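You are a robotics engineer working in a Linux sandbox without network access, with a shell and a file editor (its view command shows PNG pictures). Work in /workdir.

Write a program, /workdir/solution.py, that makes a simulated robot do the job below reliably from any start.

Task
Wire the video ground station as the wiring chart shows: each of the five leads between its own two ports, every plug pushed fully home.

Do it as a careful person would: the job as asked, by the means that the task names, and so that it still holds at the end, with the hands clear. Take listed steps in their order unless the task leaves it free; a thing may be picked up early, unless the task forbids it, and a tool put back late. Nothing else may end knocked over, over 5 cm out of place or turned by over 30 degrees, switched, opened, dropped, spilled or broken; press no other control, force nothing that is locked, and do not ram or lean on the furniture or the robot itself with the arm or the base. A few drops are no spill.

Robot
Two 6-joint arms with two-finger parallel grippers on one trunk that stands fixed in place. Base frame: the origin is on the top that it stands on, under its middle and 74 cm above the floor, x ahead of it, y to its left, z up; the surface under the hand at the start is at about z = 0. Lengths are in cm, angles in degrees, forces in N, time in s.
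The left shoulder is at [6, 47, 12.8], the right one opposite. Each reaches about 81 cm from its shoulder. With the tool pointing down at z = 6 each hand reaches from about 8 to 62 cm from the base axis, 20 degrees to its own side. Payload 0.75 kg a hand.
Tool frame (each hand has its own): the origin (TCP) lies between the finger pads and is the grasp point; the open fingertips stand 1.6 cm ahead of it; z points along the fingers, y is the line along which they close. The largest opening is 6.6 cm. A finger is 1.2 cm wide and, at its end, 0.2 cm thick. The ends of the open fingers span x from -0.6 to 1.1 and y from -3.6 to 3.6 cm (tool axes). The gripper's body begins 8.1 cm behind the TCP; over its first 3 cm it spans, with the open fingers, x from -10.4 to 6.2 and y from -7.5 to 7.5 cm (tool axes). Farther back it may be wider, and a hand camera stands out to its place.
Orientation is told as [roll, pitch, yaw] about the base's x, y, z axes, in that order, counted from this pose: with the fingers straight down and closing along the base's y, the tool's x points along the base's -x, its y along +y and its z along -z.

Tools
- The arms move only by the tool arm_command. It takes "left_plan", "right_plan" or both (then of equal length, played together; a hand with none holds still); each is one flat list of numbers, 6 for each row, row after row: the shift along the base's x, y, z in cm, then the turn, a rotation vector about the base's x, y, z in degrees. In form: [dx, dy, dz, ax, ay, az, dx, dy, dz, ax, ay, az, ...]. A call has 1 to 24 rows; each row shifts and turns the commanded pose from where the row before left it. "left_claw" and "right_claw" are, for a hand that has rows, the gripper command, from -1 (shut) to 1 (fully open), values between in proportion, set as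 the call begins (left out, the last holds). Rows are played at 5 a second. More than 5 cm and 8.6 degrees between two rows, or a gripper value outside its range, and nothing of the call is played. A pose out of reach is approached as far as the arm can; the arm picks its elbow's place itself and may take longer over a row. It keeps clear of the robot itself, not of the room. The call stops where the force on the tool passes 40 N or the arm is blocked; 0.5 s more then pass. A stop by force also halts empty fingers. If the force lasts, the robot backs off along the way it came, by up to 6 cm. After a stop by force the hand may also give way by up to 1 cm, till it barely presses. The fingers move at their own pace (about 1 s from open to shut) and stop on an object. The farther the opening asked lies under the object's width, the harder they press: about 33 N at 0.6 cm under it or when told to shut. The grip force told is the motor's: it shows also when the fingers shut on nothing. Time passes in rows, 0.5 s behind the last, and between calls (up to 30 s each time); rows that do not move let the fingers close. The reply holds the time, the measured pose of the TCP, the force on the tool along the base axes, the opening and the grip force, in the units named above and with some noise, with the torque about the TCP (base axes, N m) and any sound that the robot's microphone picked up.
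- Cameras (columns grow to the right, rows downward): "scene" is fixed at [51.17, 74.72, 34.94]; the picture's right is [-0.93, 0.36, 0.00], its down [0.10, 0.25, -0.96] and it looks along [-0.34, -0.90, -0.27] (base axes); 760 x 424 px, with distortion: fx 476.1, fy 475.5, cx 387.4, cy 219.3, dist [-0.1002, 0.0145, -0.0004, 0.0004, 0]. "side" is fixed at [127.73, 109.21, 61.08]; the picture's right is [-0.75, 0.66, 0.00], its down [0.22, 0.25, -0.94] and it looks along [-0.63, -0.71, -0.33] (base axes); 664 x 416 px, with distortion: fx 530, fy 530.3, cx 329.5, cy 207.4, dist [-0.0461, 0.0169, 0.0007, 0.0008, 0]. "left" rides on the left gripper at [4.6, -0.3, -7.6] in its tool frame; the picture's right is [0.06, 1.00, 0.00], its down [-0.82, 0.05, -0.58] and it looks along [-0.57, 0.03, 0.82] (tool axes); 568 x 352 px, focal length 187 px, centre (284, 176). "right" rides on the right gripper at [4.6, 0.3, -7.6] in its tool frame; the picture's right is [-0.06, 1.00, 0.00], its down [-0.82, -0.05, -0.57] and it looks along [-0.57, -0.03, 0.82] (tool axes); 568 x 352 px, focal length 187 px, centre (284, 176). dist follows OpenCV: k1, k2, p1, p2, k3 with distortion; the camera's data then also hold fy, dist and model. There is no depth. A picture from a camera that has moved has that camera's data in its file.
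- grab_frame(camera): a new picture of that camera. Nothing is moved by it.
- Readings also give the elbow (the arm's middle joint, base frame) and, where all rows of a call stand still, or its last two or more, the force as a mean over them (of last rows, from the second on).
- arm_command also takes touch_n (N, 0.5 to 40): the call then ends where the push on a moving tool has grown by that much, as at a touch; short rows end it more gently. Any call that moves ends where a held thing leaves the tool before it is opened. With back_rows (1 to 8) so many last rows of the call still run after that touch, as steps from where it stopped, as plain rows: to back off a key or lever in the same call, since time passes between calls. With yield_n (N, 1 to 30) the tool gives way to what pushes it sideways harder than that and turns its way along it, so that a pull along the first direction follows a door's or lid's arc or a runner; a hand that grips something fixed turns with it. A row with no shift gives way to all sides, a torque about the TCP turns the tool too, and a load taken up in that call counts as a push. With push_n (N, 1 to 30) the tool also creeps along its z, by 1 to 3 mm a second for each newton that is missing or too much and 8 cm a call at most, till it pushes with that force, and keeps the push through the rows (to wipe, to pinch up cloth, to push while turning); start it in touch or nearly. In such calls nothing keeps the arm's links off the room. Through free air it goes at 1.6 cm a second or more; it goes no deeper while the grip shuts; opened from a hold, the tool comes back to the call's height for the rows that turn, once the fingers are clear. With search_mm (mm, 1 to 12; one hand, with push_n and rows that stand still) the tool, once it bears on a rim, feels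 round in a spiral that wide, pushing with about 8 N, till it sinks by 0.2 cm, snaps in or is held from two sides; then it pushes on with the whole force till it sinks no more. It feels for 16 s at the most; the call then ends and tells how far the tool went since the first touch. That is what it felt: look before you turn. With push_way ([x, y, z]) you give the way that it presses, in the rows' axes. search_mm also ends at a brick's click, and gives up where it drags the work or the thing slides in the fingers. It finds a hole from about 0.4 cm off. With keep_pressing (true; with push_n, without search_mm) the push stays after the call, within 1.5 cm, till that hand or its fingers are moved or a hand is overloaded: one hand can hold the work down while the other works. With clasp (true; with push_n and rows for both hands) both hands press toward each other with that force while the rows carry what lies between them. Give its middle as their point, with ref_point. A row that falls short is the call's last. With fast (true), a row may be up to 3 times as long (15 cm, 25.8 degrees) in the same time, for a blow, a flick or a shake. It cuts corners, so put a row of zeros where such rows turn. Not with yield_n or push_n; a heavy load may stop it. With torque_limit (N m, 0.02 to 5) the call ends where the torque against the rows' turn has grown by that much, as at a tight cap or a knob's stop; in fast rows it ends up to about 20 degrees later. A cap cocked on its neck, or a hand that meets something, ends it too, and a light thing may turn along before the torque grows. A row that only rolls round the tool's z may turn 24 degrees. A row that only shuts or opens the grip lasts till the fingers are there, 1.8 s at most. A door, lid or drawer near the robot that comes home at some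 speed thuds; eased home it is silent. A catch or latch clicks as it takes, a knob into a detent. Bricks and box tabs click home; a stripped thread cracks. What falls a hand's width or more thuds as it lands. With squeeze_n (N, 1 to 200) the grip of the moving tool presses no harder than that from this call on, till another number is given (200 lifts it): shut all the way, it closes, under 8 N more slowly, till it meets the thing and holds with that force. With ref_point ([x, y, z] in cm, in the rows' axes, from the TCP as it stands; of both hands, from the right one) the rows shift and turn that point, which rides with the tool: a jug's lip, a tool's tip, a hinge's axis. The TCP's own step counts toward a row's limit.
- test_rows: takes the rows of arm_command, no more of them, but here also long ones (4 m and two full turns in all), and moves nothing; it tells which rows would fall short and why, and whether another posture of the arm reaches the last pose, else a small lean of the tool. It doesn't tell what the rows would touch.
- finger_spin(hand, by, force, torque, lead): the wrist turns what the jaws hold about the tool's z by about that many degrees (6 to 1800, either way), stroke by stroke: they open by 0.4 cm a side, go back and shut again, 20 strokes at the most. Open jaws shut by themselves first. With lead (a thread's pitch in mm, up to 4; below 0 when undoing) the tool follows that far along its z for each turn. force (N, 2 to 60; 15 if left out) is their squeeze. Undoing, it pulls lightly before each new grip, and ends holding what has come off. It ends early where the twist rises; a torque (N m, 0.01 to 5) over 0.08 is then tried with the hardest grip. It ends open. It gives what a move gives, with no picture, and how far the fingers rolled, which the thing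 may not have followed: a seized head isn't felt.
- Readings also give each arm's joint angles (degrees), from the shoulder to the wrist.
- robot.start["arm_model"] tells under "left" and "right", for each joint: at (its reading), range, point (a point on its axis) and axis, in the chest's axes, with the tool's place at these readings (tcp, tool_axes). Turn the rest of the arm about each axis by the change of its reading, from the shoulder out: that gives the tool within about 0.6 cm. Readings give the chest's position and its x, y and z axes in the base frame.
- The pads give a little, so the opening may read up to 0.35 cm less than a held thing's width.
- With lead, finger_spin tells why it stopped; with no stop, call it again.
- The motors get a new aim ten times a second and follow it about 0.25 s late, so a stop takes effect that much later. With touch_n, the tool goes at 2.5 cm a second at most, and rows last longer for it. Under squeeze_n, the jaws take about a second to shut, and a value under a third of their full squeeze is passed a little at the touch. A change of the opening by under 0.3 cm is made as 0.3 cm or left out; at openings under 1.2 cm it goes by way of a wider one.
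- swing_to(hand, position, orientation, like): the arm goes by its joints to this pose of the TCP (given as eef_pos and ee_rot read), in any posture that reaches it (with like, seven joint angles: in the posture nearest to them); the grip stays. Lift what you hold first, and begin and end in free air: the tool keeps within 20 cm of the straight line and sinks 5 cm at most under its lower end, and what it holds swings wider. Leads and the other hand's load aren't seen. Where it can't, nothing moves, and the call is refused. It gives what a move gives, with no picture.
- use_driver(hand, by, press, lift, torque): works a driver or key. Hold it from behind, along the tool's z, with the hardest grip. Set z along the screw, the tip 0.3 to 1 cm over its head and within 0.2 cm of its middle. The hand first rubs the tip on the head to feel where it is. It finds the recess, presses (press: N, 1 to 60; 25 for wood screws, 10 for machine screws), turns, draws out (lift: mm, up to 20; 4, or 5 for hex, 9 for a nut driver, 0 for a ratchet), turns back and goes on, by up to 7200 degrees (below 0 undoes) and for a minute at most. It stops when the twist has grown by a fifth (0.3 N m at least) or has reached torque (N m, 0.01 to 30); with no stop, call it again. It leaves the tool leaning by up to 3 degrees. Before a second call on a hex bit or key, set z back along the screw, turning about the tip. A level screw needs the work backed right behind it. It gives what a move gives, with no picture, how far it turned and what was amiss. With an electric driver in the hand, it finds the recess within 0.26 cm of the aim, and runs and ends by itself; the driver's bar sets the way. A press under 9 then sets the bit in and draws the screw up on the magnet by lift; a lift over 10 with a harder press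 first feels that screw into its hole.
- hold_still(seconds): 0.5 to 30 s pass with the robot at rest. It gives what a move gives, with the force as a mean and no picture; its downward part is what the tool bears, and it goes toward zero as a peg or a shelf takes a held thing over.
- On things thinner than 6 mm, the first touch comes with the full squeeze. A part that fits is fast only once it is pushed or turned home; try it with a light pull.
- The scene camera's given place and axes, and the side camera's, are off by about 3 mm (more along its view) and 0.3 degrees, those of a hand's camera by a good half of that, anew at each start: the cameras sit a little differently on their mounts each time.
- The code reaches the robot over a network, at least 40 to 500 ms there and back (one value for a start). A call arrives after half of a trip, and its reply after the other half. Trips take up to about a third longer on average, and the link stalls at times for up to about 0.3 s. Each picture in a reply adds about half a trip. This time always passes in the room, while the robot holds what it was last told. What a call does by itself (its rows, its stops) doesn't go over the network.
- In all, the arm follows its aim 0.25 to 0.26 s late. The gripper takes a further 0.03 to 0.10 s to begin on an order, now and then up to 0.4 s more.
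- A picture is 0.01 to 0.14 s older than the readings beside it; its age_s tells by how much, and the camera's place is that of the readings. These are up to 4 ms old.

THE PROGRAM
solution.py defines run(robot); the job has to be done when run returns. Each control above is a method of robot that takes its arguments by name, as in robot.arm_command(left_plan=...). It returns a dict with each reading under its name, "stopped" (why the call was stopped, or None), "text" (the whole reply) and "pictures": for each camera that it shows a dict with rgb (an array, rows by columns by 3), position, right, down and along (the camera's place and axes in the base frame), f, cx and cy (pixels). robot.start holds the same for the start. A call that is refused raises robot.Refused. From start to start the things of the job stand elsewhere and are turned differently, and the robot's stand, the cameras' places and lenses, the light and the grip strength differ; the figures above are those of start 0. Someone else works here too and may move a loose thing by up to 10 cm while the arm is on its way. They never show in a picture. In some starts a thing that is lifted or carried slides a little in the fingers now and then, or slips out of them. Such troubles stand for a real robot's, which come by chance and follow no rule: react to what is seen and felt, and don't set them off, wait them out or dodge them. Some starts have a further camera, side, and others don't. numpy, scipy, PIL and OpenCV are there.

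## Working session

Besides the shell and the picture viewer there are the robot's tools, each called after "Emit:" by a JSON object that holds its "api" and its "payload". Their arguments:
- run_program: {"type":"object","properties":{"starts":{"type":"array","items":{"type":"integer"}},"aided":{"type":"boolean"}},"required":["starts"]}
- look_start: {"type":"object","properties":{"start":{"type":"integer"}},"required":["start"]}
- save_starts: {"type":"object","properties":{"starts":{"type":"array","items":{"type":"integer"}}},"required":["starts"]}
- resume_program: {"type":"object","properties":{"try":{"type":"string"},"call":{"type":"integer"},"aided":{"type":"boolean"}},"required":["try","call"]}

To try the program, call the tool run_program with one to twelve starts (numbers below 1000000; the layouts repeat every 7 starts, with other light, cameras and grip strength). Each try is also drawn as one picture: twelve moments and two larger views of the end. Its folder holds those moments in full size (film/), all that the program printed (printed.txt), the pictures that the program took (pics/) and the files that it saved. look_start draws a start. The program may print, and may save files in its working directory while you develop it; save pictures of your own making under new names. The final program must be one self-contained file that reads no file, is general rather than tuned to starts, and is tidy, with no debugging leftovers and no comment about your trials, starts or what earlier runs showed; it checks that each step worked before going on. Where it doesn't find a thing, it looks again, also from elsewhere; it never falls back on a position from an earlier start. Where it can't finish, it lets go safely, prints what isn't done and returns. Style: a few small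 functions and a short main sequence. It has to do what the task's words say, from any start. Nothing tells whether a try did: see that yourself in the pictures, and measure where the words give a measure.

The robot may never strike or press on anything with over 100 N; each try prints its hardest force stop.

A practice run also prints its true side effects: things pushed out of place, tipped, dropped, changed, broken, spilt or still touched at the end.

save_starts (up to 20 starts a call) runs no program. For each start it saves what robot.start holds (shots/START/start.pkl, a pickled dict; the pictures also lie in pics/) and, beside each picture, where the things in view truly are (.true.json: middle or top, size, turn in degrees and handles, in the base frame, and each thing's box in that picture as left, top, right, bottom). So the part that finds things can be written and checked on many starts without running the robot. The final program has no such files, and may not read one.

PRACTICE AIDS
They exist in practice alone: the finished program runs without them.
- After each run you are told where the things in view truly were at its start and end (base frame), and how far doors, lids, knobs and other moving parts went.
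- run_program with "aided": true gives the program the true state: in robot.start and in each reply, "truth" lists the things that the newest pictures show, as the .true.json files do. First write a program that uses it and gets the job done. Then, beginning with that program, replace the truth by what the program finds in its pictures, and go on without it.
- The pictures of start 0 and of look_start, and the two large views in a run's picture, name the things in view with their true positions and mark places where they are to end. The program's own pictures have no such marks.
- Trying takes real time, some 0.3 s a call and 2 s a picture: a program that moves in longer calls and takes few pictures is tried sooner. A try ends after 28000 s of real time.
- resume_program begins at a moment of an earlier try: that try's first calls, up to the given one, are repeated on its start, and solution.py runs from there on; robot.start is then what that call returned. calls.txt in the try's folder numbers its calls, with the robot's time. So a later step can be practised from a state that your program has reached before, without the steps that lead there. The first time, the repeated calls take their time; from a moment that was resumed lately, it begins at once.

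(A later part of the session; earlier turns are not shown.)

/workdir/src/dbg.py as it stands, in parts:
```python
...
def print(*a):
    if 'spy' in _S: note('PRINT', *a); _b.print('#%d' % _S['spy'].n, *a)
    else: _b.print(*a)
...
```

View /workdir/v/a.png

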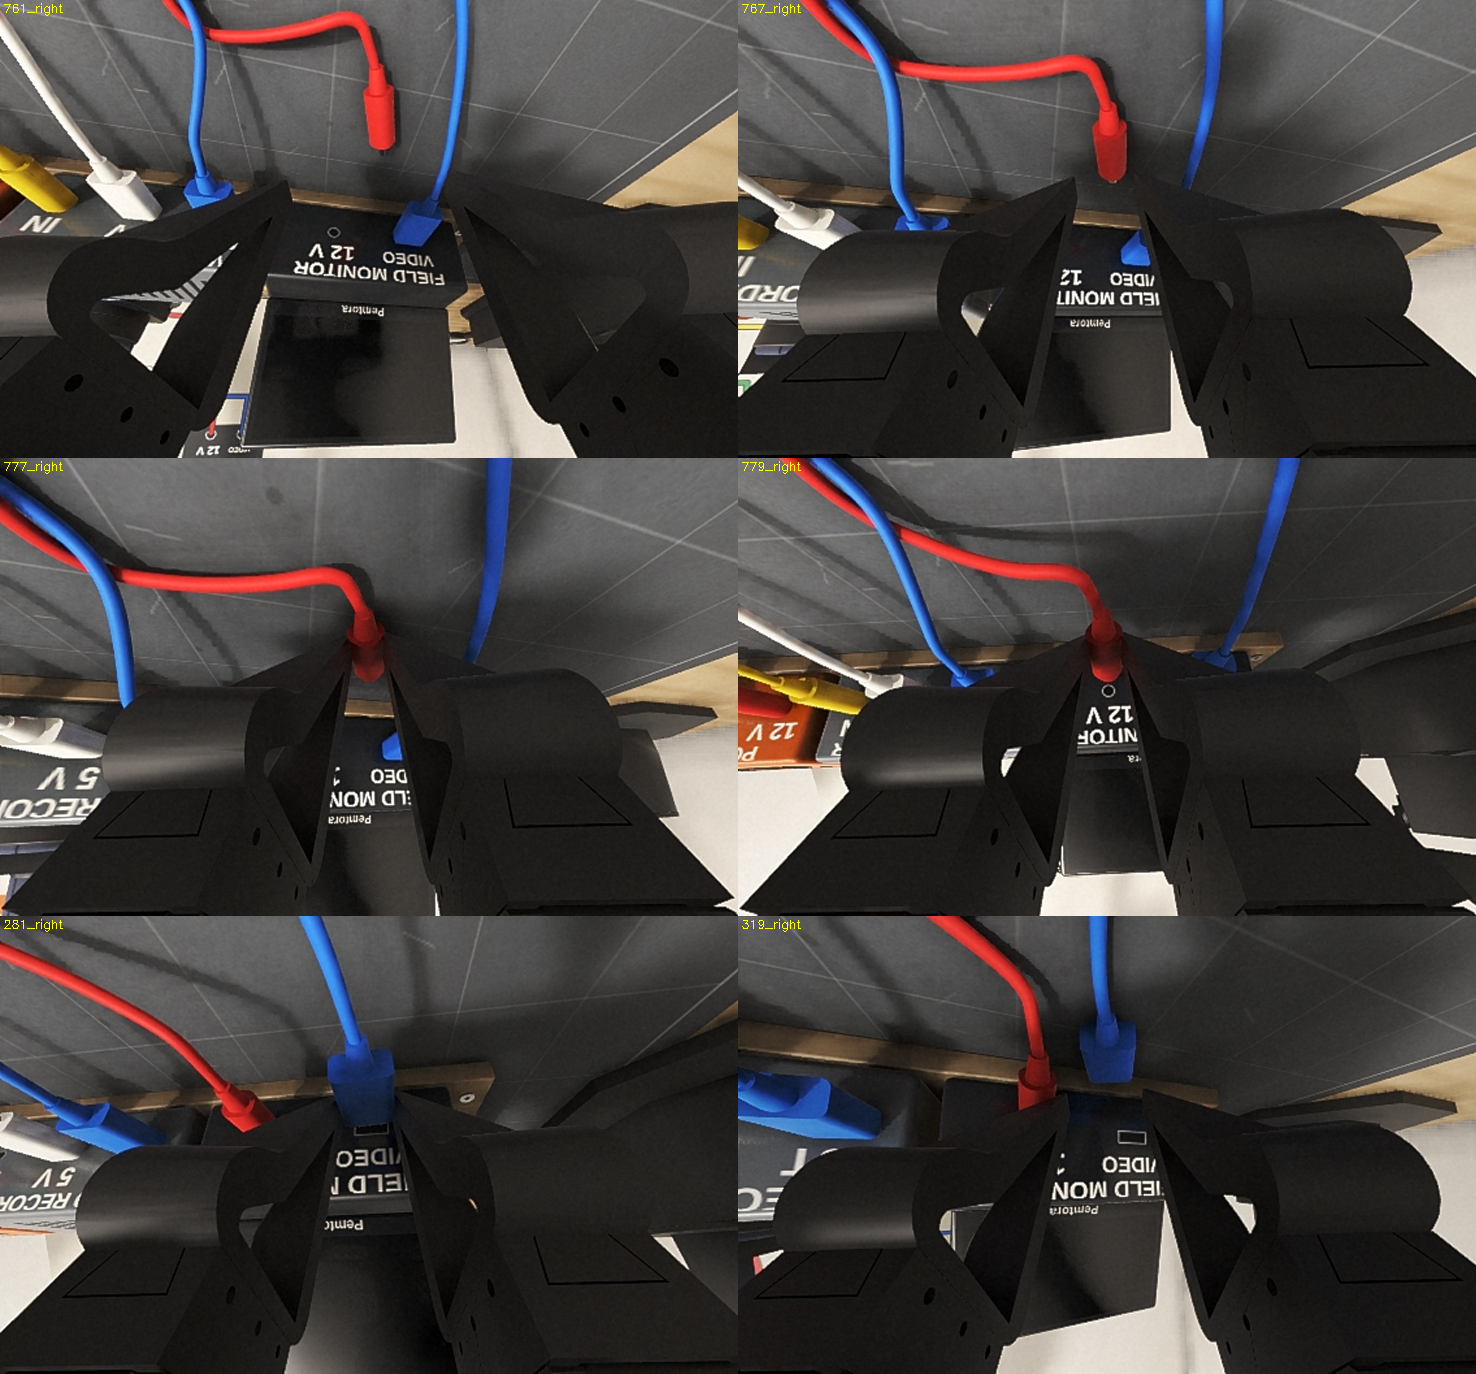

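```bash
cd /workdir && cat > refits.py <<'E'
import re,glob,sys,numpy as np,collections
R=collections.defaultdict(list)
for f in sorted(sum([glob.glob(f'runs/{r}_start*/notes.txt') for r in sys.argv[1:]],[])):
    k=0
    for l in open(f):
        if l.startswith('JOB'): col=l.split()[1]; k=0; job=l[:40]
        if l.startswith('refit') and 'TRUE' in l:
            v=[float(x) for x in re.findall(r'-?\d+\.?\d*',l)]
            m,x,y,z,hd,p,dx,dy,dz,yaw,tp=v[:11]
            R[col,k].append((dz,p-tp,z-dz,tp,m))
            if abs(dz)>0.28 or abs(p-tp)>4.5 or tp!=0 and abs(tp)>2: print(f[5:17],job[4:22],k,f'm={m} z={z} dz={dz} pitch={p} true pitch {tp} true z {z-dz:.1f}')
            k+=1
for key in sorted(R):
    a=np.array(R[key]); print(key,len(a),'dz %.2f±%.2f dp %.1f±%.1f'%(np.median(a[:,0]),a[:,0].std(),np.median(a[:,1]),a[:,1].std()))
E
python refits.py 023 024
```

```text
023_start10/ red monitor 12 V [ 0 m=0.98 z=1.07 dz=0.47 pitch=3.7 true pitch 0.0 true z 0.6
023_start10/ yellow recorder IN 1 m=0.79 z=0.91 dz=0.3 pitch=2.2 true pitch 0.0 true z 0.6
023_start10/ yellow receiver VI 0 m=0.96 z=1.03 dz=0.41 pitch=4.7 true pitch 0.0 true z 0.6
023_start10/ green receiver 9 V 0 m=0.99 z=0.89 dz=0.29 pitch=0.9 true pitch 0.0 true z 0.6
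023_start11/ red monitor 12 V [ 0 m=0.97 z=1.12 dz=0.52 pitch=9.6 true pitch 0.0 true z 0.6
023_start11/ red monitor 12 V [ 1 m=0.98 z=1.05 dz=0.45 pitch=4.5 true pitch 0.0 true z 0.6
023_start11/ red monitor 12 V [ 2 m=0.96 z=0.9 dz=0.3 pitch=1.6 true pitch 0.0 true z 0.6
023_start11/ yellow receiver VI 0 m=0.95 z=1.09 dz=0.46 pitch=6.8 true pitch 0.0 true z 0.6
023_start11/ green receiver 9 V 0 m=0.97 z=0.91 dz=0.31 pitch=4.9 true pitch 0.0 true z 0.6
023_start11/ green receiver 9 V 1 m=0.89 z=1.09 dz=0.49 pitch=6.7 true pitch 0.0 true z 0.6
023_start11/ green receiver 9 V 2 m=0.86 z=1.11 dz=0.51 pitch=7.3 true pitch 0.0 true z 0.6
023_start12/ white recorder 5 V 0 m=1.0 z=0.96 dz=0.46 pitch=3.0 true pitch 0.0 true z 0.5
023_start12/ white recorder 5 V 1 m=0.99 z=0.81 dz=0.31 pitch=1.5 true pitch 0.0 true z 0.5
023_start12/ red hub 12 V [ 24. 0 m=0.91 z=1.01 dz=0.41 pitch=0.4 true pitch 0.0 true z 0.6
023_start12/ red hub 12 V [ 24. 1 m=0.88 z=0.94 dz=0.34 pitch=0.0 true pitch 0.0 true z 0.6
023_start12/ red hub 12 V [ 24. 2 m=0.88 z=0.93 dz=0.33 pitch=0.6 true pitch 0.0 true z 0.6
023_start12/ red monitor 12 V [ 0 m=0.95 z=1.17 dz=0.57 pitch=4.8 true pitch 0.0 true z 0.6
023_start12/ red monitor 12 V [ 1 m=0.94 z=1.1 dz=0.5 pitch=3.0 true pitch 0.0 true z 0.6
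023_start12/ red monitor 12 V [ 2 m=0.9 z=1.13 dz=0.53 pitch=4.4 true pitch 0.0 true z 0.6
023_start12/ red monitor 12 V [ 3 m=0.77 z=0.96 dz=0.36 pitch=0.9 true pitch -1.0 true z 0.6
023_start12/ yellow receiver VI 0 m=0.95 z=1.24 dz=0.61 pitch=9.8 true pitch 0.0 true z 0.6
023_start12/ yellow receiver VI 1 m=0.88 z=0.9 dz=0.28 pitch=7.6 true pitch 0.0 true z 0.6
023_start12/ green receiver 9 V 0 m=0.97 z=1.06 dz=0.46 pitch=10.3 true pitch 0.0 true z 0.6
023_start12/ green receiver 9 V 1 m=0.96 z=1.16 dz=0.56 pitch=7.2 true pitch 0.0 true z 0.6
023_start12/ green receiver 9 V 2 m=0.96 z=1.09 dz=0.49 pitch=6.3 true pitch 0.0 true z 0.6
023_start13/ white hub 5 V [16. 0 m=0.99 z=0.88 dz=0.38 pitch=1.3 true pitch 0.0 true z 0.5
023_start13/ white hub 5 V [16. 1 m=1.0 z=0.81 dz=0.32 pitch=1.6 true pitch 0.0 true z 0.5
023_start13/ white hub 5 V [16. 2 m=1.0 z=0.8 dz=0.3 pitch=2.1 true pitch 0.0 true z 0.5
023_start13/ red monitor 12 V [ 0 m=0.97 z=1.06 dz=0.46 pitch=2.0 true pitch 0.0 true z 0.6
023_start13/ red monitor 12 V [ 1 m=0.94 z=1.2 dz=0.6 pitch=7.3 true pitch 0.0 true z 0.6
023_start13/ red monitor 12 V [ 2 m=0.94 z=1.19 dz=0.59 pitch=7.6 true pitch 0.0 true z 0.6
023_start13/ yellow recorder IN 0 m=0.91 z=1.2 dz=0.58 pitch=5.8 true pitch 0.0 true z 0.6
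023_start13/ yellow receiver VI 0 m=0.88 z=1.19 dz=0.46 pitch=6.7 true pitch 0.0 true z 0.7
023_start13/ green hub 9 V [21. 1 m=0.93 z=0.89 dz=0.29 pitch=2.8 true pitch 0.0 true z 0.6
023_start13/ green hub 9 V [21. 2 m=0.94 z=0.91 dz=0.31 pitch=3.3 true pitch 0.0 true z 0.6
023_start13/ green receiver 9 V 0 m=0.93 z=1.01 dz=0.41 pitch=7.6 true pitch 0.0 true z 0.6
023_start13/ green receiver 9 V 1 m=0.91 z=0.93 dz=0.33 pitch=4.1 true pitch 0.0 true z 0.6
023_start7/n red monitor 12 V [ 0 m=0.94 z=0.9 dz=0.3 pitch=1.2 true pitch 0.0 true z 0.6
023_start7/n red hub 12 V [28.5 0 m=0.94 z=0.89 dz=0.19 pitch=2.3 true pitch 3.0 true z 0.7
023_start7/n red hub 12 V [28.5 1 m=0.94 z=0.87 dz=0.17 pitch=3.0 true pitch 3.0 true z 0.7
023_start7/n red hub 12 V [28.5 2 m=0.95 z=0.84 dz=0.14 pitch=3.9 true pitch 3.0 true z 0.7
023_start7/n red hub 12 V [28.5 3 m=0.36 z=0.88 dz=0.08 pitch=-9.1 true pitch 0.0 true z 0.8
023_start7/n red hub 12 V [27.4 0 m=0.97 z=0.99 dz=0.29 pitch=5.8 true pitch 2.0 true z 0.7
023_start7/n red hub 12 V [27.4 1 m=0.92 z=1.28 dz=0.58 pitch=8.9 true pitch 2.0 true z 0.7
023_start7/n red hub 12 V [27.4 2 m=0.94 z=1.15 dz=0.45 pitch=7.4 true pitch 2.0 true z 0.7
023_start7/n yellow recorder IN 1 m=0.79 z=1.13 dz=0.5 pitch=8.7 true pitch 0.0 true z 0.6
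023_start7/n yellow recorder IN 2 m=0.92 z=1.15 dz=0.53 pitch=7.9 true pitch 0.0 true z 0.6
023_start7/n yellow receiver VI 0 m=0.91 z=1.08 dz=0.47 pitch=5.2 true pitch 0.0 true z 0.6
023_start7/n green receiver 9 V 0 m=0.96 z=1.09 dz=0.49 pitch=13.2 true pitch 0.0 true z 0.6
023_start7/n green receiver 9 V 1 m=0.98 z=1.08 dz=0.48 pitch=6.7 true pitch 0.0 true z 0.6
023_start8/n white hub 5 V [19. 0 m=1.0 z=0.79 dz=0.29 pitch=2.0 true pitch 0.0 true z 0.5
023_start8/n yellow receiver VI 0 m=0.94 z=0.93 dz=0.33 pitch=1.0 true pitch 0.0 true z 0.6
023_start8/n green receiver 9 V 0 m=0.97 z=1.01 dz=0.41 pitch=8.3 true pitch 0.0 true z 0.6
023_start8/n green receiver 9 V 1 m=0.99 z=1.04 dz=0.44 pitch=6.4 true pitch 0.0 true z 0.6
023_start8/n green receiver 9 V 2 m=1.0 z=0.96 dz=0.36 pitch=4.0 true pitch 0.0 true z 0.6
023_start9/n white recorder 5 V 0 m=1.0 z=0.81 dz=0.31 pitch=1.7 true pitch 0.0 true z 0.5
023_start9/n red hub 12 V [ 25. 0 m=0.93 z=1.09 dz=0.49 pitch=5.1 true pitch 0.0 true z 0.6
023_start9/n red hub 12 V [ 25. 1 m=0.93 z=0.9 dz=0.3 pitch=2.5 true pitch 0.0 true z 0.6
023_start9/n red monitor 12 V [ 0 m=0.96 z=0.89 dz=0.29 pitch=-1.1 true pitch 0.0 true z 0.6
023_start9/n blue recorder OUT  0 m=0.98 z=1.08 dz=0.09 pitch=15.7 true pitch 17.0 true z 1.0
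023_start9/n blue recorder OUT  1 m=0.97 z=1.07 dz=0.08 pitch=16.4 true pitch 17.0 true z 1.0
023_start9/n blue recorder OUT  2 m=0.95 z=1.07 dz=0.08 pitch=16.8 true pitch 17.0 true z 1.0
023_start9/n blue recorder OUT  3 m=0.57 z=1.1 dz=0.01 pitch=13.4 true pitch 14.0 true z 1.1
023_start9/n yellow recorder IN 0 m=0.94 z=0.75 dz=0.16 pitch=-4.6 true pitch 0.0 true z 0.6
023_start9/n yellow receiver VI 0 m=0.96 z=1.02 dz=0.4 pitch=4.8 true pitch 0.0 true z 0.6
023_start9/n green receiver 9 V 0 m=0.97 z=1.0 dz=0.4 pitch=8.4 true pitch 0.0 true z 0.6
023_start9/n green receiver 9 V 1 m=0.94 z=1.13 dz=0.53 pitch=7.2 true pitch 0.0 true z 0.6
023_start9/n green receiver 9 V 2 m=0.94 z=1.08 dz=0.48 pitch=6.1 true pitch 0.0 true z 0.6
024_start14/ white recorder 5 V 0 m=1.0 z=0.8 dz=0.31 pitch=1.2 true pitch 0.0 true z 0.5
024_start14/ red monitor 12 V [ 0 m=0.91 z=0.99 dz=0.39 pitch=1.7 true pitch 0.0 true z 0.6
024_start14/ red monitor 12 V [ 1 m=0.94 z=0.92 dz=0.32 pitch=2.3 true pitch 0.0 true z 0.6
024_start14/ red hub 12 V [28.5 0 m=0.93 z=1.02 dz=0.32 pitch=4.3 true pitch 3.0 true z 0.7
024_start14/ red hub 12 V [28.5 1 m=0.94 z=1.07 dz=0.37 pitch=6.0 true pitch 3.0 true z 0.7
024_start14/ red hub 12 V [28.5 2 m=0.94 z=0.93 dz=0.23 pitch=7.1 true pitch 3.0 true z 0.7
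024_start14/ red hub 12 V [27.5 0 m=0.95 z=1.0 dz=0.3 pitch=6.8 true pitch 2.0 true z 0.7
024_start14/ red hub 12 V [27.5 1 m=0.89 z=1.31 dz=0.61 pitch=9.3 true pitch 2.0 true z 0.7
024_start14/ red hub 12 V [27.5 2 m=0.9 z=1.17 dz=0.47 pitch=8.4 true pitch 2.0 true z 0.7
024_start14/ red hub 12 V [27.5 3 m=0.58 z=1.01 dz=0.31 pitch=9.6 true pitch 2.0 true z 0.7
024_start14/ yellow recorder IN 1 m=0.86 z=1.18 dz=0.55 pitch=8.6 true pitch 0.0 true z 0.6
024_start14/ yellow recorder IN 2 m=0.9 z=1.28 dz=0.64 pitch=9.1 true pitch 0.0 true z 0.6
024_start14/ yellow receiver VI 0 m=0.94 z=1.13 dz=0.51 pitch=5.6 true pitch 0.0 true z 0.6
024_start14/ green receiver 9 V 0 m=0.97 z=1.03 dz=0.43 pitch=12.1 true pitch 0.0 true z 0.6
024_start14/ green receiver 9 V 1 m=0.99 z=1.09 dz=0.49 pitch=7.5 true pitch 0.0 true z 0.6
024_start15/ white hub 5 V [19. 0 m=1.0 z=0.87 dz=0.38 pitch=3.7 true pitch 0.0 true z 0.5
024_start15/ red hub 12 V [ 17. 0 m=0.93 z=0.89 dz=0.29 pitch=-1.2 true pitch 0.0 true z 0.6
024_start15/ yellow recorder IN 1 m=0.92 z=0.93 dz=0.33 pitch=0.3 true pitch 0.0 true z 0.6
024_start15/ yellow receiver VI 0 m=0.94 z=1.04 dz=0.43 pitch=3.4 true pitch 0.0 true z 0.6
024_start15/ green hub 9 V [26. 1 m=0.94 z=0.91 dz=0.31 pitch=2.4 true pitch 0.0 true z 0.6
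024_start15/ green receiver 9 V 0 m=0.95 z=1.03 dz=0.43 pitch=9.9 true pitch 0.0 true z 0.6
024_start15/ green receiver 9 V 1 m=0.96 z=0.95 dz=0.35 pitch=3.7 true pitch 0.0 true z 0.6
024_start16/ red hub 12 V [ 26. 0 m=0.97 z=0.98 dz=0.38 pitch=3.3 true pitch 0.0 true z 0.6
024_start16/ blue recorder OUT  0 m=0.98 z=0.99 dz=0.1 pitch=13.5 true pitch 15.0 true z 0.9
024_start16/ blue recorder OUT  1 m=0.98 z=0.99 dz=0.1 pitch=14.3 true pitch 15.0 true z 0.9
024_start16/ blue recorder OUT  2 m=0.99 z=0.99 dz=0.1 pitch=14.6 true pitch 15.0 true z 0.9
024_start16/ blue recorder OUT  3 m=0.64 z=1.1 dz=0.01 pitch=12.7 true pitch 14.0 true z 1.1
024_start16/ yellow receiver VI 0 m=0.96 z=1.05 dz=0.43 pitch=5.1 true pitch 0.0 true z 0.6
024_start16/ yellow receiver VI 1 m=0.96 z=1.06 dz=0.44 pitch=5.3 true pitch 0.0 true z 0.6
024_start16/ yellow receiver VI 2 m=0.91 z=0.99 dz=0.37 pitch=3.8 true pitch 0.0 true z 0.6
024_start16/ green receiver 9 V 0 m=0.99 z=1.0 dz=0.4 pitch=8.1 true pitch 0.0 true z 0.6
024_start16/ green receiver 9 V 1 m=0.96 z=1.06 dz=0.46 pitch=1.4 true pitch 0.0 true z 0.6
024_start16/ green receiver 9 V 3 m=0.43 z=0.45 dz=-0.15 pitch=-5.1 true pitch 0.0 true z 0.6
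024_start16/ green receiver 9 V 0 m=0.99 z=0.87 dz=0.27 pitch=4.6 true pitch 0.0 true z 0.6
024_start17/ white hub 5 V [22. 0 m=1.0 z=0.82 dz=0.33 pitch=3.1 true pitch 0.0 true z 0.5
024_start17/ red monitor 12 V [ 0 m=0.97 z=1.07 dz=0.47 pitch=2.1 true pitch 0.0 true z 0.6
024_start17/ yellow recorder IN 1 m=0.8 z=1.0 dz=0.38 pitch=3.5 true pitch 0.0 true z 0.6
024_start17/ yellow recorder IN 2 m=0.76 z=0.9 dz=0.29 pitch=2.7 true pitch 0.0 true z 0.6
024_start17/ yellow receiver VI 0 m=0.95 z=1.17 dz=0.54 pitch=7.1 true pitch 0.0 true z 0.6
024_start17/ yellow receiver VI 1 m=0.94 z=0.92 dz=0.31 pitch=2.4 true pitch 0.0 true z 0.6
024_start18/ red hub 12 V [ 24. 0 m=0.97 z=0.93 dz=0.33 pitch=0.1 true pitch 0.0 true z 0.6
024_start18/ red monitor 12 V [ 0 m=0.98 z=1.17 dz=0.57 pitch=9.1 true pitch 0.0 true z 0.6
024_start18/ red monitor 12 V [ 1 m=0.98 z=1.13 dz=0.53 pitch=4.6 true pitch 0.0 true z 0.6
024_start18/ red monitor 12 V [ 2 m=0.97 z=1.1 dz=0.5 pitch=3.6 true pitch 0.0 true z 0.6
024_start18/ yellow receiver VI 0 m=0.93 z=1.19 dz=0.56 pitch=8.0 true pitch 0.0 true z 0.6
024_start18/ yellow receiver VI 1 m=0.9 z=0.91 dz=0.29 pitch=4.7 true pitch 0.0 true z 0.6
024_start18/ green receiver 9 V 0 m=0.99 z=1.11 dz=0.51 pitch=7.6 true pitch 0.0 true z 0.6
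024_start18/ green receiver 9 V 1 m=0.96 z=1.19 dz=0.59 pitch=8.1 true pitch 0.0 true z 0.6
024_start18/ green receiver 9 V 2 m=0.95 z=1.16 dz=0.56 pitch=7.6 true pitch 0.0 true z 0.6
024_start19/ red monitor 12 V [ 0 m=0.99 z=1.09 dz=0.49 pitch=6.8 true pitch 0.0 true z 0.6
024_start19/ red monitor 12 V [ 1 m=0.98 z=0.94 dz=0.34 pitch=2.4 true pitch 0.0 true z 0.6
024_start19/ red monitor 12 V [ 2 m=0.97 z=0.93 dz=0.33 pitch=2.0 true pitch 0.0 true z 0.6
024_start19/ blue monitor VIDEO 3 m=0.43 z=0.7 dz=0.01 pitch=8.5 true pitch 0.0 true z 0.7
024_start19/ yellow receiver VI 0 m=0.94 z=1.18 dz=0.55 pitch=9.0 true pitch 0.0 true z 0.6
024_start19/ green receiver 9 V 0 m=0.97 z=1.04 dz=0.44 pitch=7.4 true pitch 0.0 true z 0.6
024_start19/ green receiver 9 V 1 m=0.96 z=1.12 dz=0.52 pitch=6.7 true pitch 0.0 true z 0.6
024_start19/ green receiver 9 V 2 m=0.95 z=1.1 dz=0.5 pitch=6.1 true pitch 0.0 true z 0.6
024_start20/ white recorder 5 V 0 m=1.0 z=0.94 dz=0.44 pitch=2.6 true pitch 0.0 true z 0.5
024_start20/ white recorder 5 V 1 m=1.0 z=0.87 dz=0.37 pitch=2.8 true pitch 0.0 true z 0.5
024_start20/ red hub 12 V [ 17. 0 m=0.88 z=1.03 dz=0.43 pitch=1.1 true pitch 0.0 true z 0.6
024_start20/ red hub 12 V [ 17. 1 m=0.89 z=0.95 dz=0.35 pitch=1.4 true pitch 0.0 true z 0.6
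024_start20/ red hub 12 V [ 17. 2 m=0.89 z=0.91 dz=0.31 pitch=2.0 true pitch 0.0 true z 0.6
024_start20/ red monitor 12 V [ 0 m=0.94 z=1.18 dz=0.58 pitch=2.8 true pitch 0.0 true z 0.6
024_start20/ red monitor 12 V [ 1 m=0.92 z=1.19 dz=0.59 pitch=3.6 true pitch 0.0 true z 0.6
024_start20/ red monitor 12 V [ 2 m=0.9 z=1.13 dz=0.53 pitch=3.6 true pitch 0.0 true z 0.6
024_start20/ yellow recorder IN 0 m=0.96 z=0.94 dz=0.33 pitch=1.9 true pitch 0.0 true z 0.6
024_start20/ yellow recorder IN 1 m=0.88 z=0.97 dz=0.36 pitch=1.7 true pitch 0.0 true z 0.6
024_start20/ yellow receiver VI 0 m=0.96 z=1.0 dz=0.29 pitch=4.3 true pitch 0.0 true z 0.7
024_start20/ green receiver 9 V 0 m=0.97 z=1.03 dz=0.43 pitch=8.5 true pitch 0.0 true z 0.6
024_start20/ green receiver 9 V 1 m=0.97 z=0.89 dz=0.29 pitch=3.2 true pitch 0.0 true z 0.6
024_start21/ white hub 5 V [23. 0 m=0.91 z=0.84 dz=0.34 pitch=2.6 true pitch 0.0 true z 0.5
024_start21/ white hub 5 V [23. 1 m=0.95 z=0.8 dz=0.3 pitch=2.5 true pitch 0.0 true z 0.5
024_start21/ white recorder 5 V 0 m=1.0 z=0.8 dz=0.3 pitch=2.7 true pitch 0.0 true z 0.5
024_start21/ red monitor 12 V [ 0 m=0.95 z=0.91 dz=0.31 pitch=-0.9 true pitch 0.0 true z 0.6
024_start21/ red hub 12 V [32.2 0 m=0.93 z=1.19 dz=0.59 pitch=9.7 true pitch 0.0 true z 0.6
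024_start21/ red hub 12 V [32.2 1 m=0.84 z=0.93 dz=0.33 pitch=3.1 true pitch 0.0 true z 0.6
024_start21/ yellow recorder IN 0 m=0.83 z=1.02 dz=0.42 pitch=-0.3 true pitch 0.0 true z 0.6
024_start21/ yellow recorder IN 1 m=0.89 z=1.2 dz=0.57 pitch=8.9 true pitch 0.0 true z 0.6
024_start21/ yellow recorder IN 2 m=0.86 z=1.15 dz=0.52 pitch=7.9 true pitch 0.0 true z 0.6
024_start21/ yellow receiver VI 0 m=0.9 z=1.32 dz=0.69 pitch=8.5 true pitch 0.0 true z 0.6
024_start21/ yellow receiver VI 1 m=0.93 z=1.06 dz=0.44 pitch=4.8 true pitch 0.0 true z 0.6
024_start21/ green hub 9 V [29. 1 m=0.95 z=0.9 dz=0.3 pitch=2.1 true pitch 0.0 true z 0.6
024_start21/ green hub 9 V [29. 2 m=0.95 z=0.9 dz=0.3 pitch=1.3 true pitch 0.0 true z 0.6
024_start21/ green receiver 9 V 0 m=0.94 z=1.08 dz=0.48 pitch=12.3 true pitch 0.0 true z 0.6
024_start21/ green receiver 9 V 1 m=0.98 z=1.09 dz=0.49 pitch=7.9 true pitch 0.0 true z 0.6
024_start22/ white hub 5 V [19. 0 m=1.0 z=0.89 dz=0.39 pitch=3.5 true pitch 0.0 true z 0.5
024_start22/ yellow recorder IN 1 m=0.87 z=0.89 dz=0.29 pitch=-0.5 true pitch 0.0 true z 0.6
024_start22/ yellow recorder IN 2 m=0.83 z=0.89 dz=0.29 pitch=1.0 true pitch 0.0 true z 0.6
024_start22/ yellow receiver VI 0 m=0.93 z=1.09 dz=0.48 pitch=3.5 true pitch 0.0 true z 0.6
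024_start22/ green receiver 9 V 0 m=0.96 z=0.99 dz=0.39 pitch=9.4 true pitch 0.0 true z 0.6
024_start22/ green receiver 9 V 1 m=0.97 z=1.17 dz=0.57 pitch=8.3 true pitch 0.0 true z 0.6
024_start22/ green receiver 9 V 2 m=0.98 z=1.09 dz=0.49 pitch=6.5 true pitch 0.0 true z 0.6
024_start22/ green receiver 9 V 0 m=0.95 z=0.9 dz=0.3 pitch=6.8 true pitch 0.0 true z 0.6
024_start22/ red monitor 12 V [ 0 m=0.64 z=3.41 dz=1.21 pitch=-14.3 true pitch -36.0 true z 2.2
024_start22/ red monitor 12 V [ 1 m=0.67 z=3.11 dz=0.91 pitch=-24.9 true pitch -36.0 true z 2.2
024_start22/ red monitor 12 V [ 2 m=0.32 z=3.26 dz=1.06 pitch=-32.2 true pitch -37.0 true z 2.2
024_start22/ red monitor 12 V [ 0 m=0.65 z=3.46 dz=1.26 pitch=-13.9 true pitch -35.0 true z 2.2
024_start22/ red monitor 12 V [ 1 m=0.69 z=3.13 dz=0.93 pitch=-25.4 true pitch -35.0 true z 2.2
024_start22/ red monitor 12 V [ 0 m=0.94 z=1.3 dz=0.6 pitch=6.7 true pitch 0.0 true z 0.7
024_start22/ red monitor 12 V [ 1 m=0.95 z=1.25 dz=0.55 pitch=8.1 true pitch 0.0 true z 0.7
024_start22/ red monitor 12 V [ 3 m=0.6 z=0.99 dz=0.29 pitch=4.6 true pitch 0.0 true z 0.7
024_start22/ red monitor 12 V [ 0 m=0.95 z=1.48 dz=0.78 pitch=10.6 true pitch 0.0 true z 0.7
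024_start22/ red monitor 12 V [ 1 m=0.94 z=1.4 dz=0.7 pitch=8.0 true pitch 0.0 true z 0.7
024_start22/ red monitor 12 V [ 2 m=0.95 z=1.34 dz=0.64 pitch=7.4 true pitch 0.0 true z 0.7
024_start22/ red monitor 12 V [ 3 m=0.7 z=1.18 dz=0.48 pitch=6.4 true pitch 0.0 true z 0.7
024_start22/ red monitor 12 V [ 0 m=0.95 z=1.45 dz=0.75 pitch=11.0 true pitch 0.0 true z 0.7
024_start22/ red monitor 12 V [ 1 m=0.94 z=1.39 dz=0.69 pitch=8.0 true pitch 0.0 true z 0.7
024_start22/ red monitor 12 V [ 2 m=0.94 z=1.28 dz=0.58 pitch=6.8 true pitch 0.0 true z 0.7
024_start22/ red monitor 12 V [ 3 m=0.7 z=1.22 dz=0.52 pitch=6.7 true pitch 0.0 true z 0.7
024_start23/ white hub 5 V [20. 0 m=1.0 z=0.81 dz=0.31 pitch=3.2 true pitch 0.0 true z 0.5
024_start23/ red hub 12 V [ 26. 0 m=0.95 z=1.09 dz=0.49 pitch=4.9 true pitch 0.0 true z 0.6
024_start23/ red hub 12 V [ 26. 1 m=0.94 z=0.93 dz=0.33 pitch=2.5 true pitch 0.0 true z 0.6
024_start23/ red monitor 12 V [ 0 m=0.97 z=0.92 dz=0.32 pitch=-2.0 true pitch 0.0 true z 0.6
024_start23/ blue recorder OUT  0 m=0.98 z=1.06 dz=0.07 pitch=15.0 true pitch 16.0 true z 1.0
024_start23/ blue recorder OUT  1 m=0.99 z=1.06 dz=0.08 pitch=15.7 true pitch 16.0 true z 1.0
024_start23/ blue recorder OUT  2 m=0.98 z=1.06 dz=0.07 pitch=16.1 true pitch 16.0 true z 1.0
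024_start23/ blue recorder OUT  3 m=0.77 z=0.99 dz=0.0 pitch=12.9 true pitch 13.0 true z 1.0
024_start23/ yellow receiver VI 0 m=0.91 z=1.09 dz=0.48 pitch=4.6 true pitch 0.0 true z 0.6
024_start23/ yellow receiver VI 1 m=0.94 z=0.89 dz=0.29 pitch=1.3 true pitch 0.0 true z 0.6
024_start23/ green receiver 9 V 0 m=0.97 z=1.03 dz=0.43 pitch=10.9 true pitch 0.0 true z 0.6
024_start23/ green receiver 9 V 1 m=0.94 z=1.2 dz=0.6 pitch=4.9 true pitch 0.0 true z 0.6
024_start23/ green receiver 9 V 2 m=-0.02 z=1.2 dz=0.6 pitch=4.9 true pitch 0.0 true z 0.6
024_start23/ green receiver 9 V 0 m=0.98 z=1.11 dz=0.51 pitch=9.8 true pitch 0.0 true z 0.6
024_start23/ green receiver 9 V 1 m=0.94 z=1.21 dz=0.61 pitch=4.7 true pitch 0.0 true z 0.6
024_start23/ green receiver 9 V 2 m=-0.01 z=1.21 dz=0.61 pitch=4.7 true pitch 0.0 true z 0.6
024_start23/ green receiver 9 V 0 m=0.97 z=1.13 dz=0.53 pitch=10.3 true pitch 0.0 true z 0.6
024_start23/ green receiver 9 V 1 m=0.95 z=1.21 dz=0.61 pitch=5.1 true pitch 0.0 true z 0.6
024_start23/ green receiver 9 V 2 m=-0.01 z=1.21 dz=0.61 pitch=5.1 true pitch 0.0 true z 0.6
024_start23/ green receiver 9 V 0 m=0.98 z=1.07 dz=0.47 pitch=9.2 true pitch 0.0 true z 0.6
024_start23/ green receiver 9 V 1 m=0.96 z=1.19 dz=0.59 pitch=5.0 true pitch 0.0 true z 0.6
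024_start23/ green receiver 9 V 2 m=-0.0 z=1.19 dz=0.59 pitch=5.0 true pitch 0.0 true z 0.6
024_start23/ green receiver 9 V 0 m=0.98 z=1.1 dz=0.5 pitch=7.7 true pitch 0.0 true z 0.6
024_start23/ green receiver 9 V 1 m=0.94 z=1.19 dz=0.59 pitch=3.4 true pitch 0.0 true z 0.6
024_start23/ green receiver 9 V 2 m=0.92 z=1.03 dz=0.43 pitch=3.0 true pitch 0.0 true z 0.6
024_start23/ green receiver 9 V 0 m=0.97 z=1.1 dz=0.5 pitch=8.5 true pitch 0.0 true z 0.6
024_start23/ green receiver 9 V 1 m=0.96 z=1.16 dz=0.56 pitch=7.9 true pitch 0.0 true z 0.6
024_start23/ green receiver 9 V 2 m=0.96 z=1.07 dz=0.47 pitch=5.9 true pitch 0.0 true z 0.6
024_start24/ white hub 5 V [22. 0 m=0.97 z=0.93 dz=0.43 pitch=4.5 true pitch 0.0 true z 0.5
024_start24/ white hub 5 V [22. 1 m=1.0 z=0.79 dz=0.29 pitch=2.1 true pitch 0.0 true z 0.5
024_start24/ red hub 12 V [ 16. 0 m=0.96 z=0.89 dz=0.29 pitch=-0.9 true pitch 0.0 true z 0.6
024_start24/ red monitor 12 V [ 0 m=0.97 z=1.12 dz=0.52 pitch=5.6 true pitch 0.0 true z 0.6
024_start24/ yellow recorder IN 0 m=0.91 z=0.99 dz=0.39 pitch=1.6 true pitch 0.0 true z 0.6
024_start24/ yellow recorder IN 1 m=0.94 z=0.96 dz=0.36 pitch=2.0 true pitch 0.0 true z 0.6
024_start24/ yellow receiver VI 0 m=0.93 z=1.27 dz=0.64 pitch=8.3 true pitch 0.0 true z 0.6
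024_start24/ yellow receiver VI 1 m=0.91 z=1.06 dz=0.44 pitch=6.1 true pitch 0.0 true z 0.6
024_start24/ yellow receiver VI 3 m=0.71 z=0.52 dz=-0.06 pitch=-6.0 true pitch 0.0 true z 0.6
024_start25/ white recorder 5 V 1 m=1.0 z=0.81 dz=0.31 pitch=1.4 true pitch 0.0 true z 0.5
024_start25/ red hub 12 V [ 23. 0 m=0.92 z=1.02 dz=0.42 pitch=0.1 true pitch 0.0 true z 0.6
024_start25/ red hub 12 V [ 23. 1 m=0.89 z=0.94 dz=0.34 pitch=0.1 true pitch 0.0 true z 0.6
024_start25/ red hub 12 V [ 23. 2 m=0.88 z=0.91 dz=0.31 pitch=0.0 true pitch 0.0 true z 0.6
024_start25/ red monitor 12 V [ 0 m=0.94 z=1.14 dz=0.54 pitch=2.5 true pitch 0.0 true z 0.6
024_start25/ red monitor 12 V [ 1 m=0.96 z=1.11 dz=0.51 pitch=2.9 true pitch 0.0 true z 0.6
024_start25/ red monitor 12 V [ 2 m=0.94 z=1.1 dz=0.5 pitch=2.9 true pitch 0.0 true z 0.6
024_start25/ yellow receiver VI 0 m=0.95 z=1.07 dz=0.45 pitch=7.0 true pitch 0.0 true z 0.6
024_start25/ green hub 9 V [16. 0 m=0.98 z=0.49 dz=-0.11 pitch=-5.1 true pitch 0.0 true z 0.6
024_start25/ green receiver 9 V 0 m=0.98 z=0.9 dz=0.3 pitch=5.4 true pitch 0.0 true z 0.6
024_start25/ green receiver 9 V 1 m=0.93 z=1.09 dz=0.49 pitch=7.0 true pitch 0.0 true z 0.6
024_start25/ green receiver 9 V 2 m=0.94 z=1.04 dz=0.44 pitch=5.7 true pitch 0.0 true z 0.6
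('blue', 0) 45 dz 0.10±0.05 dp 0.6±1.0
('blue', 1) 45 dz 0.10±0.05 dp 0.6±0.9
('blue', 2) 45 dz 0.08±0.04 dp 0.3±1.0
('blue', 3) 45 dz 0.04±0.03 dp 0.0±1.5
('green', 0) 45 dz 0.29±0.24 dp 4.6±5.8
('green', 1) 45 dz 0.29±0.19 dp 2.4±3.5
('green', 2) 45 dz 0.22±0.18 dp 0.9±2.9
('green', 3) 41 dz 0.06±0.08 dp -0.6±1.3
('red', 0) 45 dz 0.38±0.24 dp 1.3±5.6
('red', 1) 45 dz 0.28±0.21 dp 0.4±3.5
('red', 2) 44 dz 0.20±0.20 dp 0.1±2.9
('red', 3) 42 dz 0.11±0.11 dp -0.6±2.7
('white', 0) 39 dz 0.23±0.09 dp 1.3±1.7
('white', 1) 39 dz 0.20±0.07 dp 1.1±0.6
('white', 2) 39 dz 0.17±0.05 dp 0.9±0.4
('white', 3) 39 dz 0.06±0.04 dp -0.1±0.4
('yellow', 0) 38 dz 0.40±0.16 dp 2.6±4.4
('yellow', 1) 38 dz 0.28±0.11 dp 1.2±3.0
('yellow', 2) 38 dz 0.16±0.14 dp -0.2±2.9
('yellow', 3) 38 dz 0.04±0.05 dp -2.5±1.3
```

```bash
cd /workdir && awk '/^JOB green receiver/{f=1} f' runs/024_start23/notes.txt | grep -vE "^(look|miss|lean )" | cut -c1-175 | head -75
```

```text
JOB green receiver 9 V [18.95 29.7   0.66] hd 136.3 pitch 0.0 TRUE d=[-0.05  0.02  0.06] yaw 136.0 pitch 0
  #431 t=600 l 6x [ -2.78   4.28  -5.9    2.15   5.01 -14.68] p=[18.74, 29.85, 7.63] r=[1.3, -19.2, 164.4] F=[0.4, -0.4, 3.7] o=6.6 w=-156.2 
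cand [18.95 29.69  0.67] 136.90 [0.96, 0.75]
refit 0.97 [19.1  29.68  1.03] hd 140.3 pitch 10.9 TRUE d=[ 0.1  -0.01  0.43] yaw 136.0 pitch 0
test left [19.3  29.51  2.28] 140.28 every row is in reach
HOLD left Hold(swerve=0, tilt=30) True
  #434 t=603 l 2x [0. 0. 0. 0. 0. 0.] p=[18.71, 29.89, 7.5] r=[1.2, -19.4, 164.5] F=[-1.2, 0.5, 0.8] o=2.44 w=-156.2 
  #435 t=605 l 5x [  0.43  -0.29  -1.74   5.36   8.97 -25.04] p=[19.04, 29.98, 5.59] r=[0.8, -30.3, 139.8] F=[-2.6, 4.1, 0.0] o=2.44 w=-174.0 
refit 0.94 [19.25 29.49  1.2 ] hd 136.2 pitch 4.9 TRUE d=[ 0.25 -0.19  0.6 ] yaw 136.0 pitch 0
  #437 t=606 l 2x [ 0.18 -0.48 -1.71 -1.14  0.55 -3.89] p=[19.1, 29.56, 4.73] r=[1.2, -29.8, 137.7] F=[-2.2, 2.3, 2.1] o=2.44 w=-175.2 ['left hand out of reach, approached as 
refit -0.02 [19.25 29.49  1.2 ] hd 136.2 pitch 4.9 TRUE d=[ 0.25 -0.19  0.6 ] yaw 136.0 pitch 0
  #439 t=608 l 2x [0. 0. 0. 0. 0. 0.] p=[19.12, 29.53, 4.71] r=[1.1, -29.8, 137.6] F=[-2.4, 1.6, 0.9] o=2.44 w=-175.2 
  #440 t=610 l 5x [0.5 0.  4.  0.  0.  0. ] p=[19.32, 29.62, 8.14] r=[1.0, -30.7, 137.2] F=[-0.6, 0.1, -4.3] o=2.44 w=-175.2 
PRINT green lead, receiver 9 V: the plug is not where it was seen
  #441 t=612 l 9x [-3.94 -8.85 -0.09 -2.04 -6.04 42.04] p=[15.86, 20.69, 8.15] r=[-0.5, -23.6, 180.0] F=[4.0, -4.7, -1.1] o=2.44 w=-132.7 
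at_port receiver 9 V 0.00 [0. 0. 0.] [14.1  22.75  3.6 ] hd 180.0 pitch -0.0 TRUE d=[-4.9  -6.93  3.  ] yaw 136.0 pitch 0
  #443 t=614 l 5x [ 1.06  3.17  1.54 -1.25  1.4  -0.03] p=[16.75, 23.63, 9.82] r=[1.1, -24.8, 179.2] F=[3.4, -4.1, -0.8] o=2.44 w=-137.9 
at_port receiver 9 V 0.00 [0. 0. 0.] [14.1  22.75  3.6 ] hd 180.0 pitch -0.0 TRUE d=[-4.9  -6.93  3.  ] yaw 136.0 pitch 0
  #445 t=617 l 2x [0. 0. 0. 0. 0. 0.] p=[16.74, 23.65, 9.81] r=[1.0, -24.8, 179.2] F=[-1.4, 1.4, -0.1] o=6.59 w=-137.8 
  #446 t=619 l 6x [ 4.79  2.46  2.23  0.19 -9.87  0.13] p=[21.27, 26.43, 11.71] r=[0.4, -15.8, 179.7] F=[-0.5, -1.8, -3.3] o=6.59 w=-139.4 
cand [18.97 29.69  0.67] 136.24 [0.97, 0.72]
JOB green receiver 9 V [18.97 29.69  0.67] hd 136.2 pitch 0.0 TRUE d=[-0.03  0.01  0.07] yaw 136.0 pitch 0
  #448 t=622 l 6x [ -2.48   3.39  -4.72   0.34   4.11 -15.13] p=[19.17, 29.57, 7.72] r=[1.9, -18.6, 164.3] F=[1.1, 0.9, 3.2] o=6.59 w=-156.5 
cand [18.96 29.69  0.67] 136.56 [0.96, 0.74]
refit 0.98 [19.18 29.64  1.11] hd 139.7 pitch 9.8 TRUE d=[ 0.18 -0.04  0.51] yaw 136.0 pitch 0
test left [19.38 29.47  2.36] 139.69 every row is in reach
HOLD left Hold(swerve=0, tilt=30) True
  #451 t=624 l 2x [0. 0. 0. 0. 0. 0.] p=[19.15, 29.61, 7.61] r=[1.7, -18.8, 164.2] F=[-1.5, 0.9, 1.1] o=2.46 w=-156.7 
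  #452 t=626 l 5x [  0.07  -0.05  -1.78   6.15   9.29 -25.52] p=[19.13, 29.77, 5.84] r=[0.9, -30.2, 139.3] F=[-3.8, 4.6, -0.4] o=2.46 w=-174.3 
refit 0.94 [19.26 29.47  1.21] hd 136.1 pitch 4.7 TRUE d=[ 0.26 -0.22  0.61] yaw 136.0 pitch 0
  #454 t=627 l 2x [ 0.11 -0.31 -1.94 -1.13  0.53 -3.37] p=[19.21, 29.33, 5.05] r=[1.4, -29.6, 137.4] F=[-1.5, 1.3, 2.0] o=2.46 w=-175.4 ['left hand out of reach, approached as
refit -0.01 [19.26 29.47  1.21] hd 136.1 pitch 4.7 TRUE d=[ 0.26 -0.22  0.61] yaw 136.0 pitch 0
  #456 t=629 l 2x [0. 0. 0. 0. 0. 0.] p=[19.21, 29.33, 5.04] r=[1.4, -29.6, 137.4] F=[-0.8, 1.3, 2.2] o=2.46 w=-175.4 
  #457 t=631 l 5x [0.5 0.  4.  0.  0.  0. ] p=[19.35, 29.51, 8.41] r=[1.2, -30.9, 136.9] F=[0.0, 0.0, -3.6] o=2.46 w=-175.3 
PRINT green lead, receiver 9 V: the plug is not where it was seen
  #458 t=633 l 9x [-3.96 -8.76 -0.35 -1.88 -6.38 42.04] p=[15.74, 20.73, 8.18] r=[-0.6, -23.7, 179.6] F=[3.0, -3.5, -1.1] o=2.46 w=-132.9 
at_port receiver 9 V 0.00 [0. 0. 0.] [14.1  22.75  3.6 ] hd 180.0 pitch -0.0 TRUE d=[-4.9  -6.93  3.  ] yaw 136.0 pitch 0
  #460 t=635 l 5x [ 1.17  3.12  1.48 -1.3   1.26  0.37] p=[16.84, 23.65, 9.78] r=[0.8, -24.8, -179.9] F=[3.8, -4.6, -0.9] o=2.46 w=-137.3 
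at_port receiver 9 V 0.00 [0. 0. 0.] [14.1  22.75  3.6 ] hd 180.0 pitch -0.0 TRUE d=[-4.9  -6.93  3.  ] yaw 136.0 pitch 0
  #462 t=638 l 2x [0. 0. 0. 0. 0. 0.] p=[16.85, 23.66, 9.76] r=[0.8, -24.8, -179.8] F=[-0.7, 1.4, 0.4] o=6.58 w=-137.1 
  #463 t=640 l 6x [ 4.66  2.48  2.27  0.14 -9.89 -0.83] p=[21.25, 26.43, 11.77] r=[0.4, -15.5, 178.9] F=[0.5, -1.1, -4.8] o=6.58 w=-139.7 
cand [18.95 29.7   0.67] 136.49 [0.97, 0.76]
JOB green receiver 9 V [18.95 29.7   0.67] hd 136.5 pitch 0.0 TRUE d=[-0.05  0.01  0.07] yaw 136.0 pitch 0
  #465 t=643 l 6x [ -2.44   3.42  -4.75   0.4    4.47 -14.32] p=[19.09, 29.56, 7.82] r=[1.8, -19.1, 164.1] F=[0.0, -1.4, 3.4] o=6.58 w=-156.7 
cand [18.95 29.69  0.67] 137.03 [0.95, 0.74]
refit 0.97 [19.17 29.65  1.13] hd 140.1 pitch 10.3 TRUE d=[ 0.17 -0.03  0.53] yaw 136.0 pitch 0
test left [19.38 29.48  2.38] 140.10 every row is in reach
HOLD left Hold(swerve=0, tilt=30) True
  #468 t=646 l 2x [0. 0. 0. 0. 0. 0.] p=[19.07, 29.59, 7.68] r=[1.7, -19.1, 164.1] F=[0.1, -0.8, 1.5] o=2.41 w=-156.7 
  #469 t=647 l 5x [  0.13  -0.03  -1.82   5.91   8.95 -24.94] p=[19.06, 29.84, 5.73] r=[0.6, -30.0, 140.3] F=[-3.0, 4.1, 0.7] o=2.41 w=-173.5 
refit 0.95 [19.25 29.48  1.21] hd 136.1 pitch 5.1 TRUE d=[ 0.25 -0.21  0.61] yaw 136.0 pitch 0
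  #471 t=649 l 2x [ 0.18 -0.35 -1.85 -1.19  0.9  -4.22] p=[19.0, 29.54, 4.81] r=[1.0, -30.3, 138.0] F=[-2.4, 3.5, 0.8] o=2.41 w=-174.9 ['left hand out of reach, approached as 
refit -0.01 [19.25 29.48  1.21] hd 136.1 pitch 5.1 TRUE d=[ 0.25 -0.21  0.61] yaw 136.0 pitch 0
  #473 t=650 l 2x [0. 0. 0. 0. 0. 0.] p=[19.03, 29.51, 4.81] r=[1.0, -30.2, 138.0] F=[-1.5, 3.0, 1.1] o=2.41 w=-174.9 
  #474 t=652 l 5x [0.5 0.  4.  0.  0.  0. ] p=[19.37, 29.45, 8.23] r=[1.0, -31.1, 137.5] F=[-1.2, 0.1, -3.9] o=2.41 w=-174.9 
PRINT green lead, receiver 9 V: the plug is not where it was seen
  #475 t=655 l 9x [-3.98 -8.69 -0.19 -2.07 -6.45 41.6 ] p=[15.79, 20.65, 8.25] r=[-0.4, -23.3, 179.5] F=[3.7, -4.8, 0.0] o=2.41 w=-132.8 
at_port receiver 9 V 0.00 [0. 0. 0.] [14.1  22.75  3.6 ] hd 180.0 pitch -0.0 TRUE d=[-4.9  -6.93  3.  ] yaw 136.0 pitch 0
  #477 t=657 l 5x [ 1.11  3.19  1.44 -1.08  1.67  0.35] p=[16.93, 23.69, 9.71] r=[1.1, -24.7, 179.3] F=[4.2, -4.6, -1.7] o=2.41 w=-138.1 
at_port receiver 9 V 0.00 [0. 0. 0.] [14.1  22.75  3.6 ] hd 180.0 pitch -0.0 TRUE d=[-4.9  -6.93  3.  ] yaw 136.0 pitch 0
  #479 t=660 l 2x [0. 0. 0. 0. 0. 0.] p=[16.93, 23.71, 9.7] r=[1.0, -24.7, 179.4] F=[-0.9, 1.4, -0.9] o=6.56 w=-138.0 
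  #480 t=662 l 6x [ 4.6   2.4   2.32  0.22 -9.82 -0.08] p=[21.16, 26.36, 11.66] r=[0.3, -15.7, 179.5] F=[0.3, -1.1, -4.6] o=6.56 w=-139.1 
cand [18.95 29.7   0.67] 136.40 [0.96, 0.75]
JOB green receiver 9 V [18.95 29.7   0.67] hd 136.4 pitch 0.0 TRUE d=[-0.04  0.01  0.07] yaw 136.0 pitch 0
  #482 t=664 l 6x [ -2.38   3.5   -4.67   0.24   4.27 -14.88] p=[19.12, 29.69, 7.87] r=[1.9, -19.0, 164.1] F=[1.3, -1.5, 3.1] o=6.56 w=-156.9 
cand [18.96 29.68  0.67] 136.81 [0.95, 0.74]
refit 0.98 [19.15 29.66  1.07] hd 139.7 pitch 9.2 TRUE d=[ 0.15 -0.03  0.47] yaw 136.0 pitch 0
test left [19.35 29.48  2.32] 139.67 every row is in reach
HOLD left Hold(swerve=0, tilt=30) True
  #485 t=667 l 2x [0. 0. 0. 0. 0. 0.] p=[19.12, 29.67, 7.81] r=[1.8, -19.1, 164.1] F=[0.7, -1.2, 1.1] o=2.5 w=-156.9 
  #486 t=669 l 5x [  0.07  -0.08  -1.96   5.99   8.86 -25.48] p=[18.99, 29.8, 5.63] r=[1.0, -30.0, 139.3] F=[-3.8, 3.6, 0.5] o=2.5 w=-174.2 
refit 0.96 [19.24 29.48  1.19] hd 135.9 pitch 5.0 TRUE d=[ 0.24 -0.2   0.59] yaw 136.0 pitch 0
  #488 t=670 l 2x [ 0.24 -0.32 -1.77 -0.91  0.58 -3.66] p=[19.05, 29.53, 4.78] r=[0.8, -30.0, 137.6] F=[-1.8, 1.7, 1.3] o=2.5 w=-174.9 ['left hand out of reach, approached as 
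refit -0.00 [19.24 29.48  1.19] hd 135.9 pitch 5.0 TRUE d=[ 0.24 -0.2   0.59] yaw 136.0 pitch 0
  #490 t=672 l 2x [0. 0. 0. 0. 0. 0.] p=[19.08, 29.51, 4.77] r=[0.8, -29.9, 137.6] F=[-1.4, 1.5, 1.2] o=2.5 w=-174.9 
```

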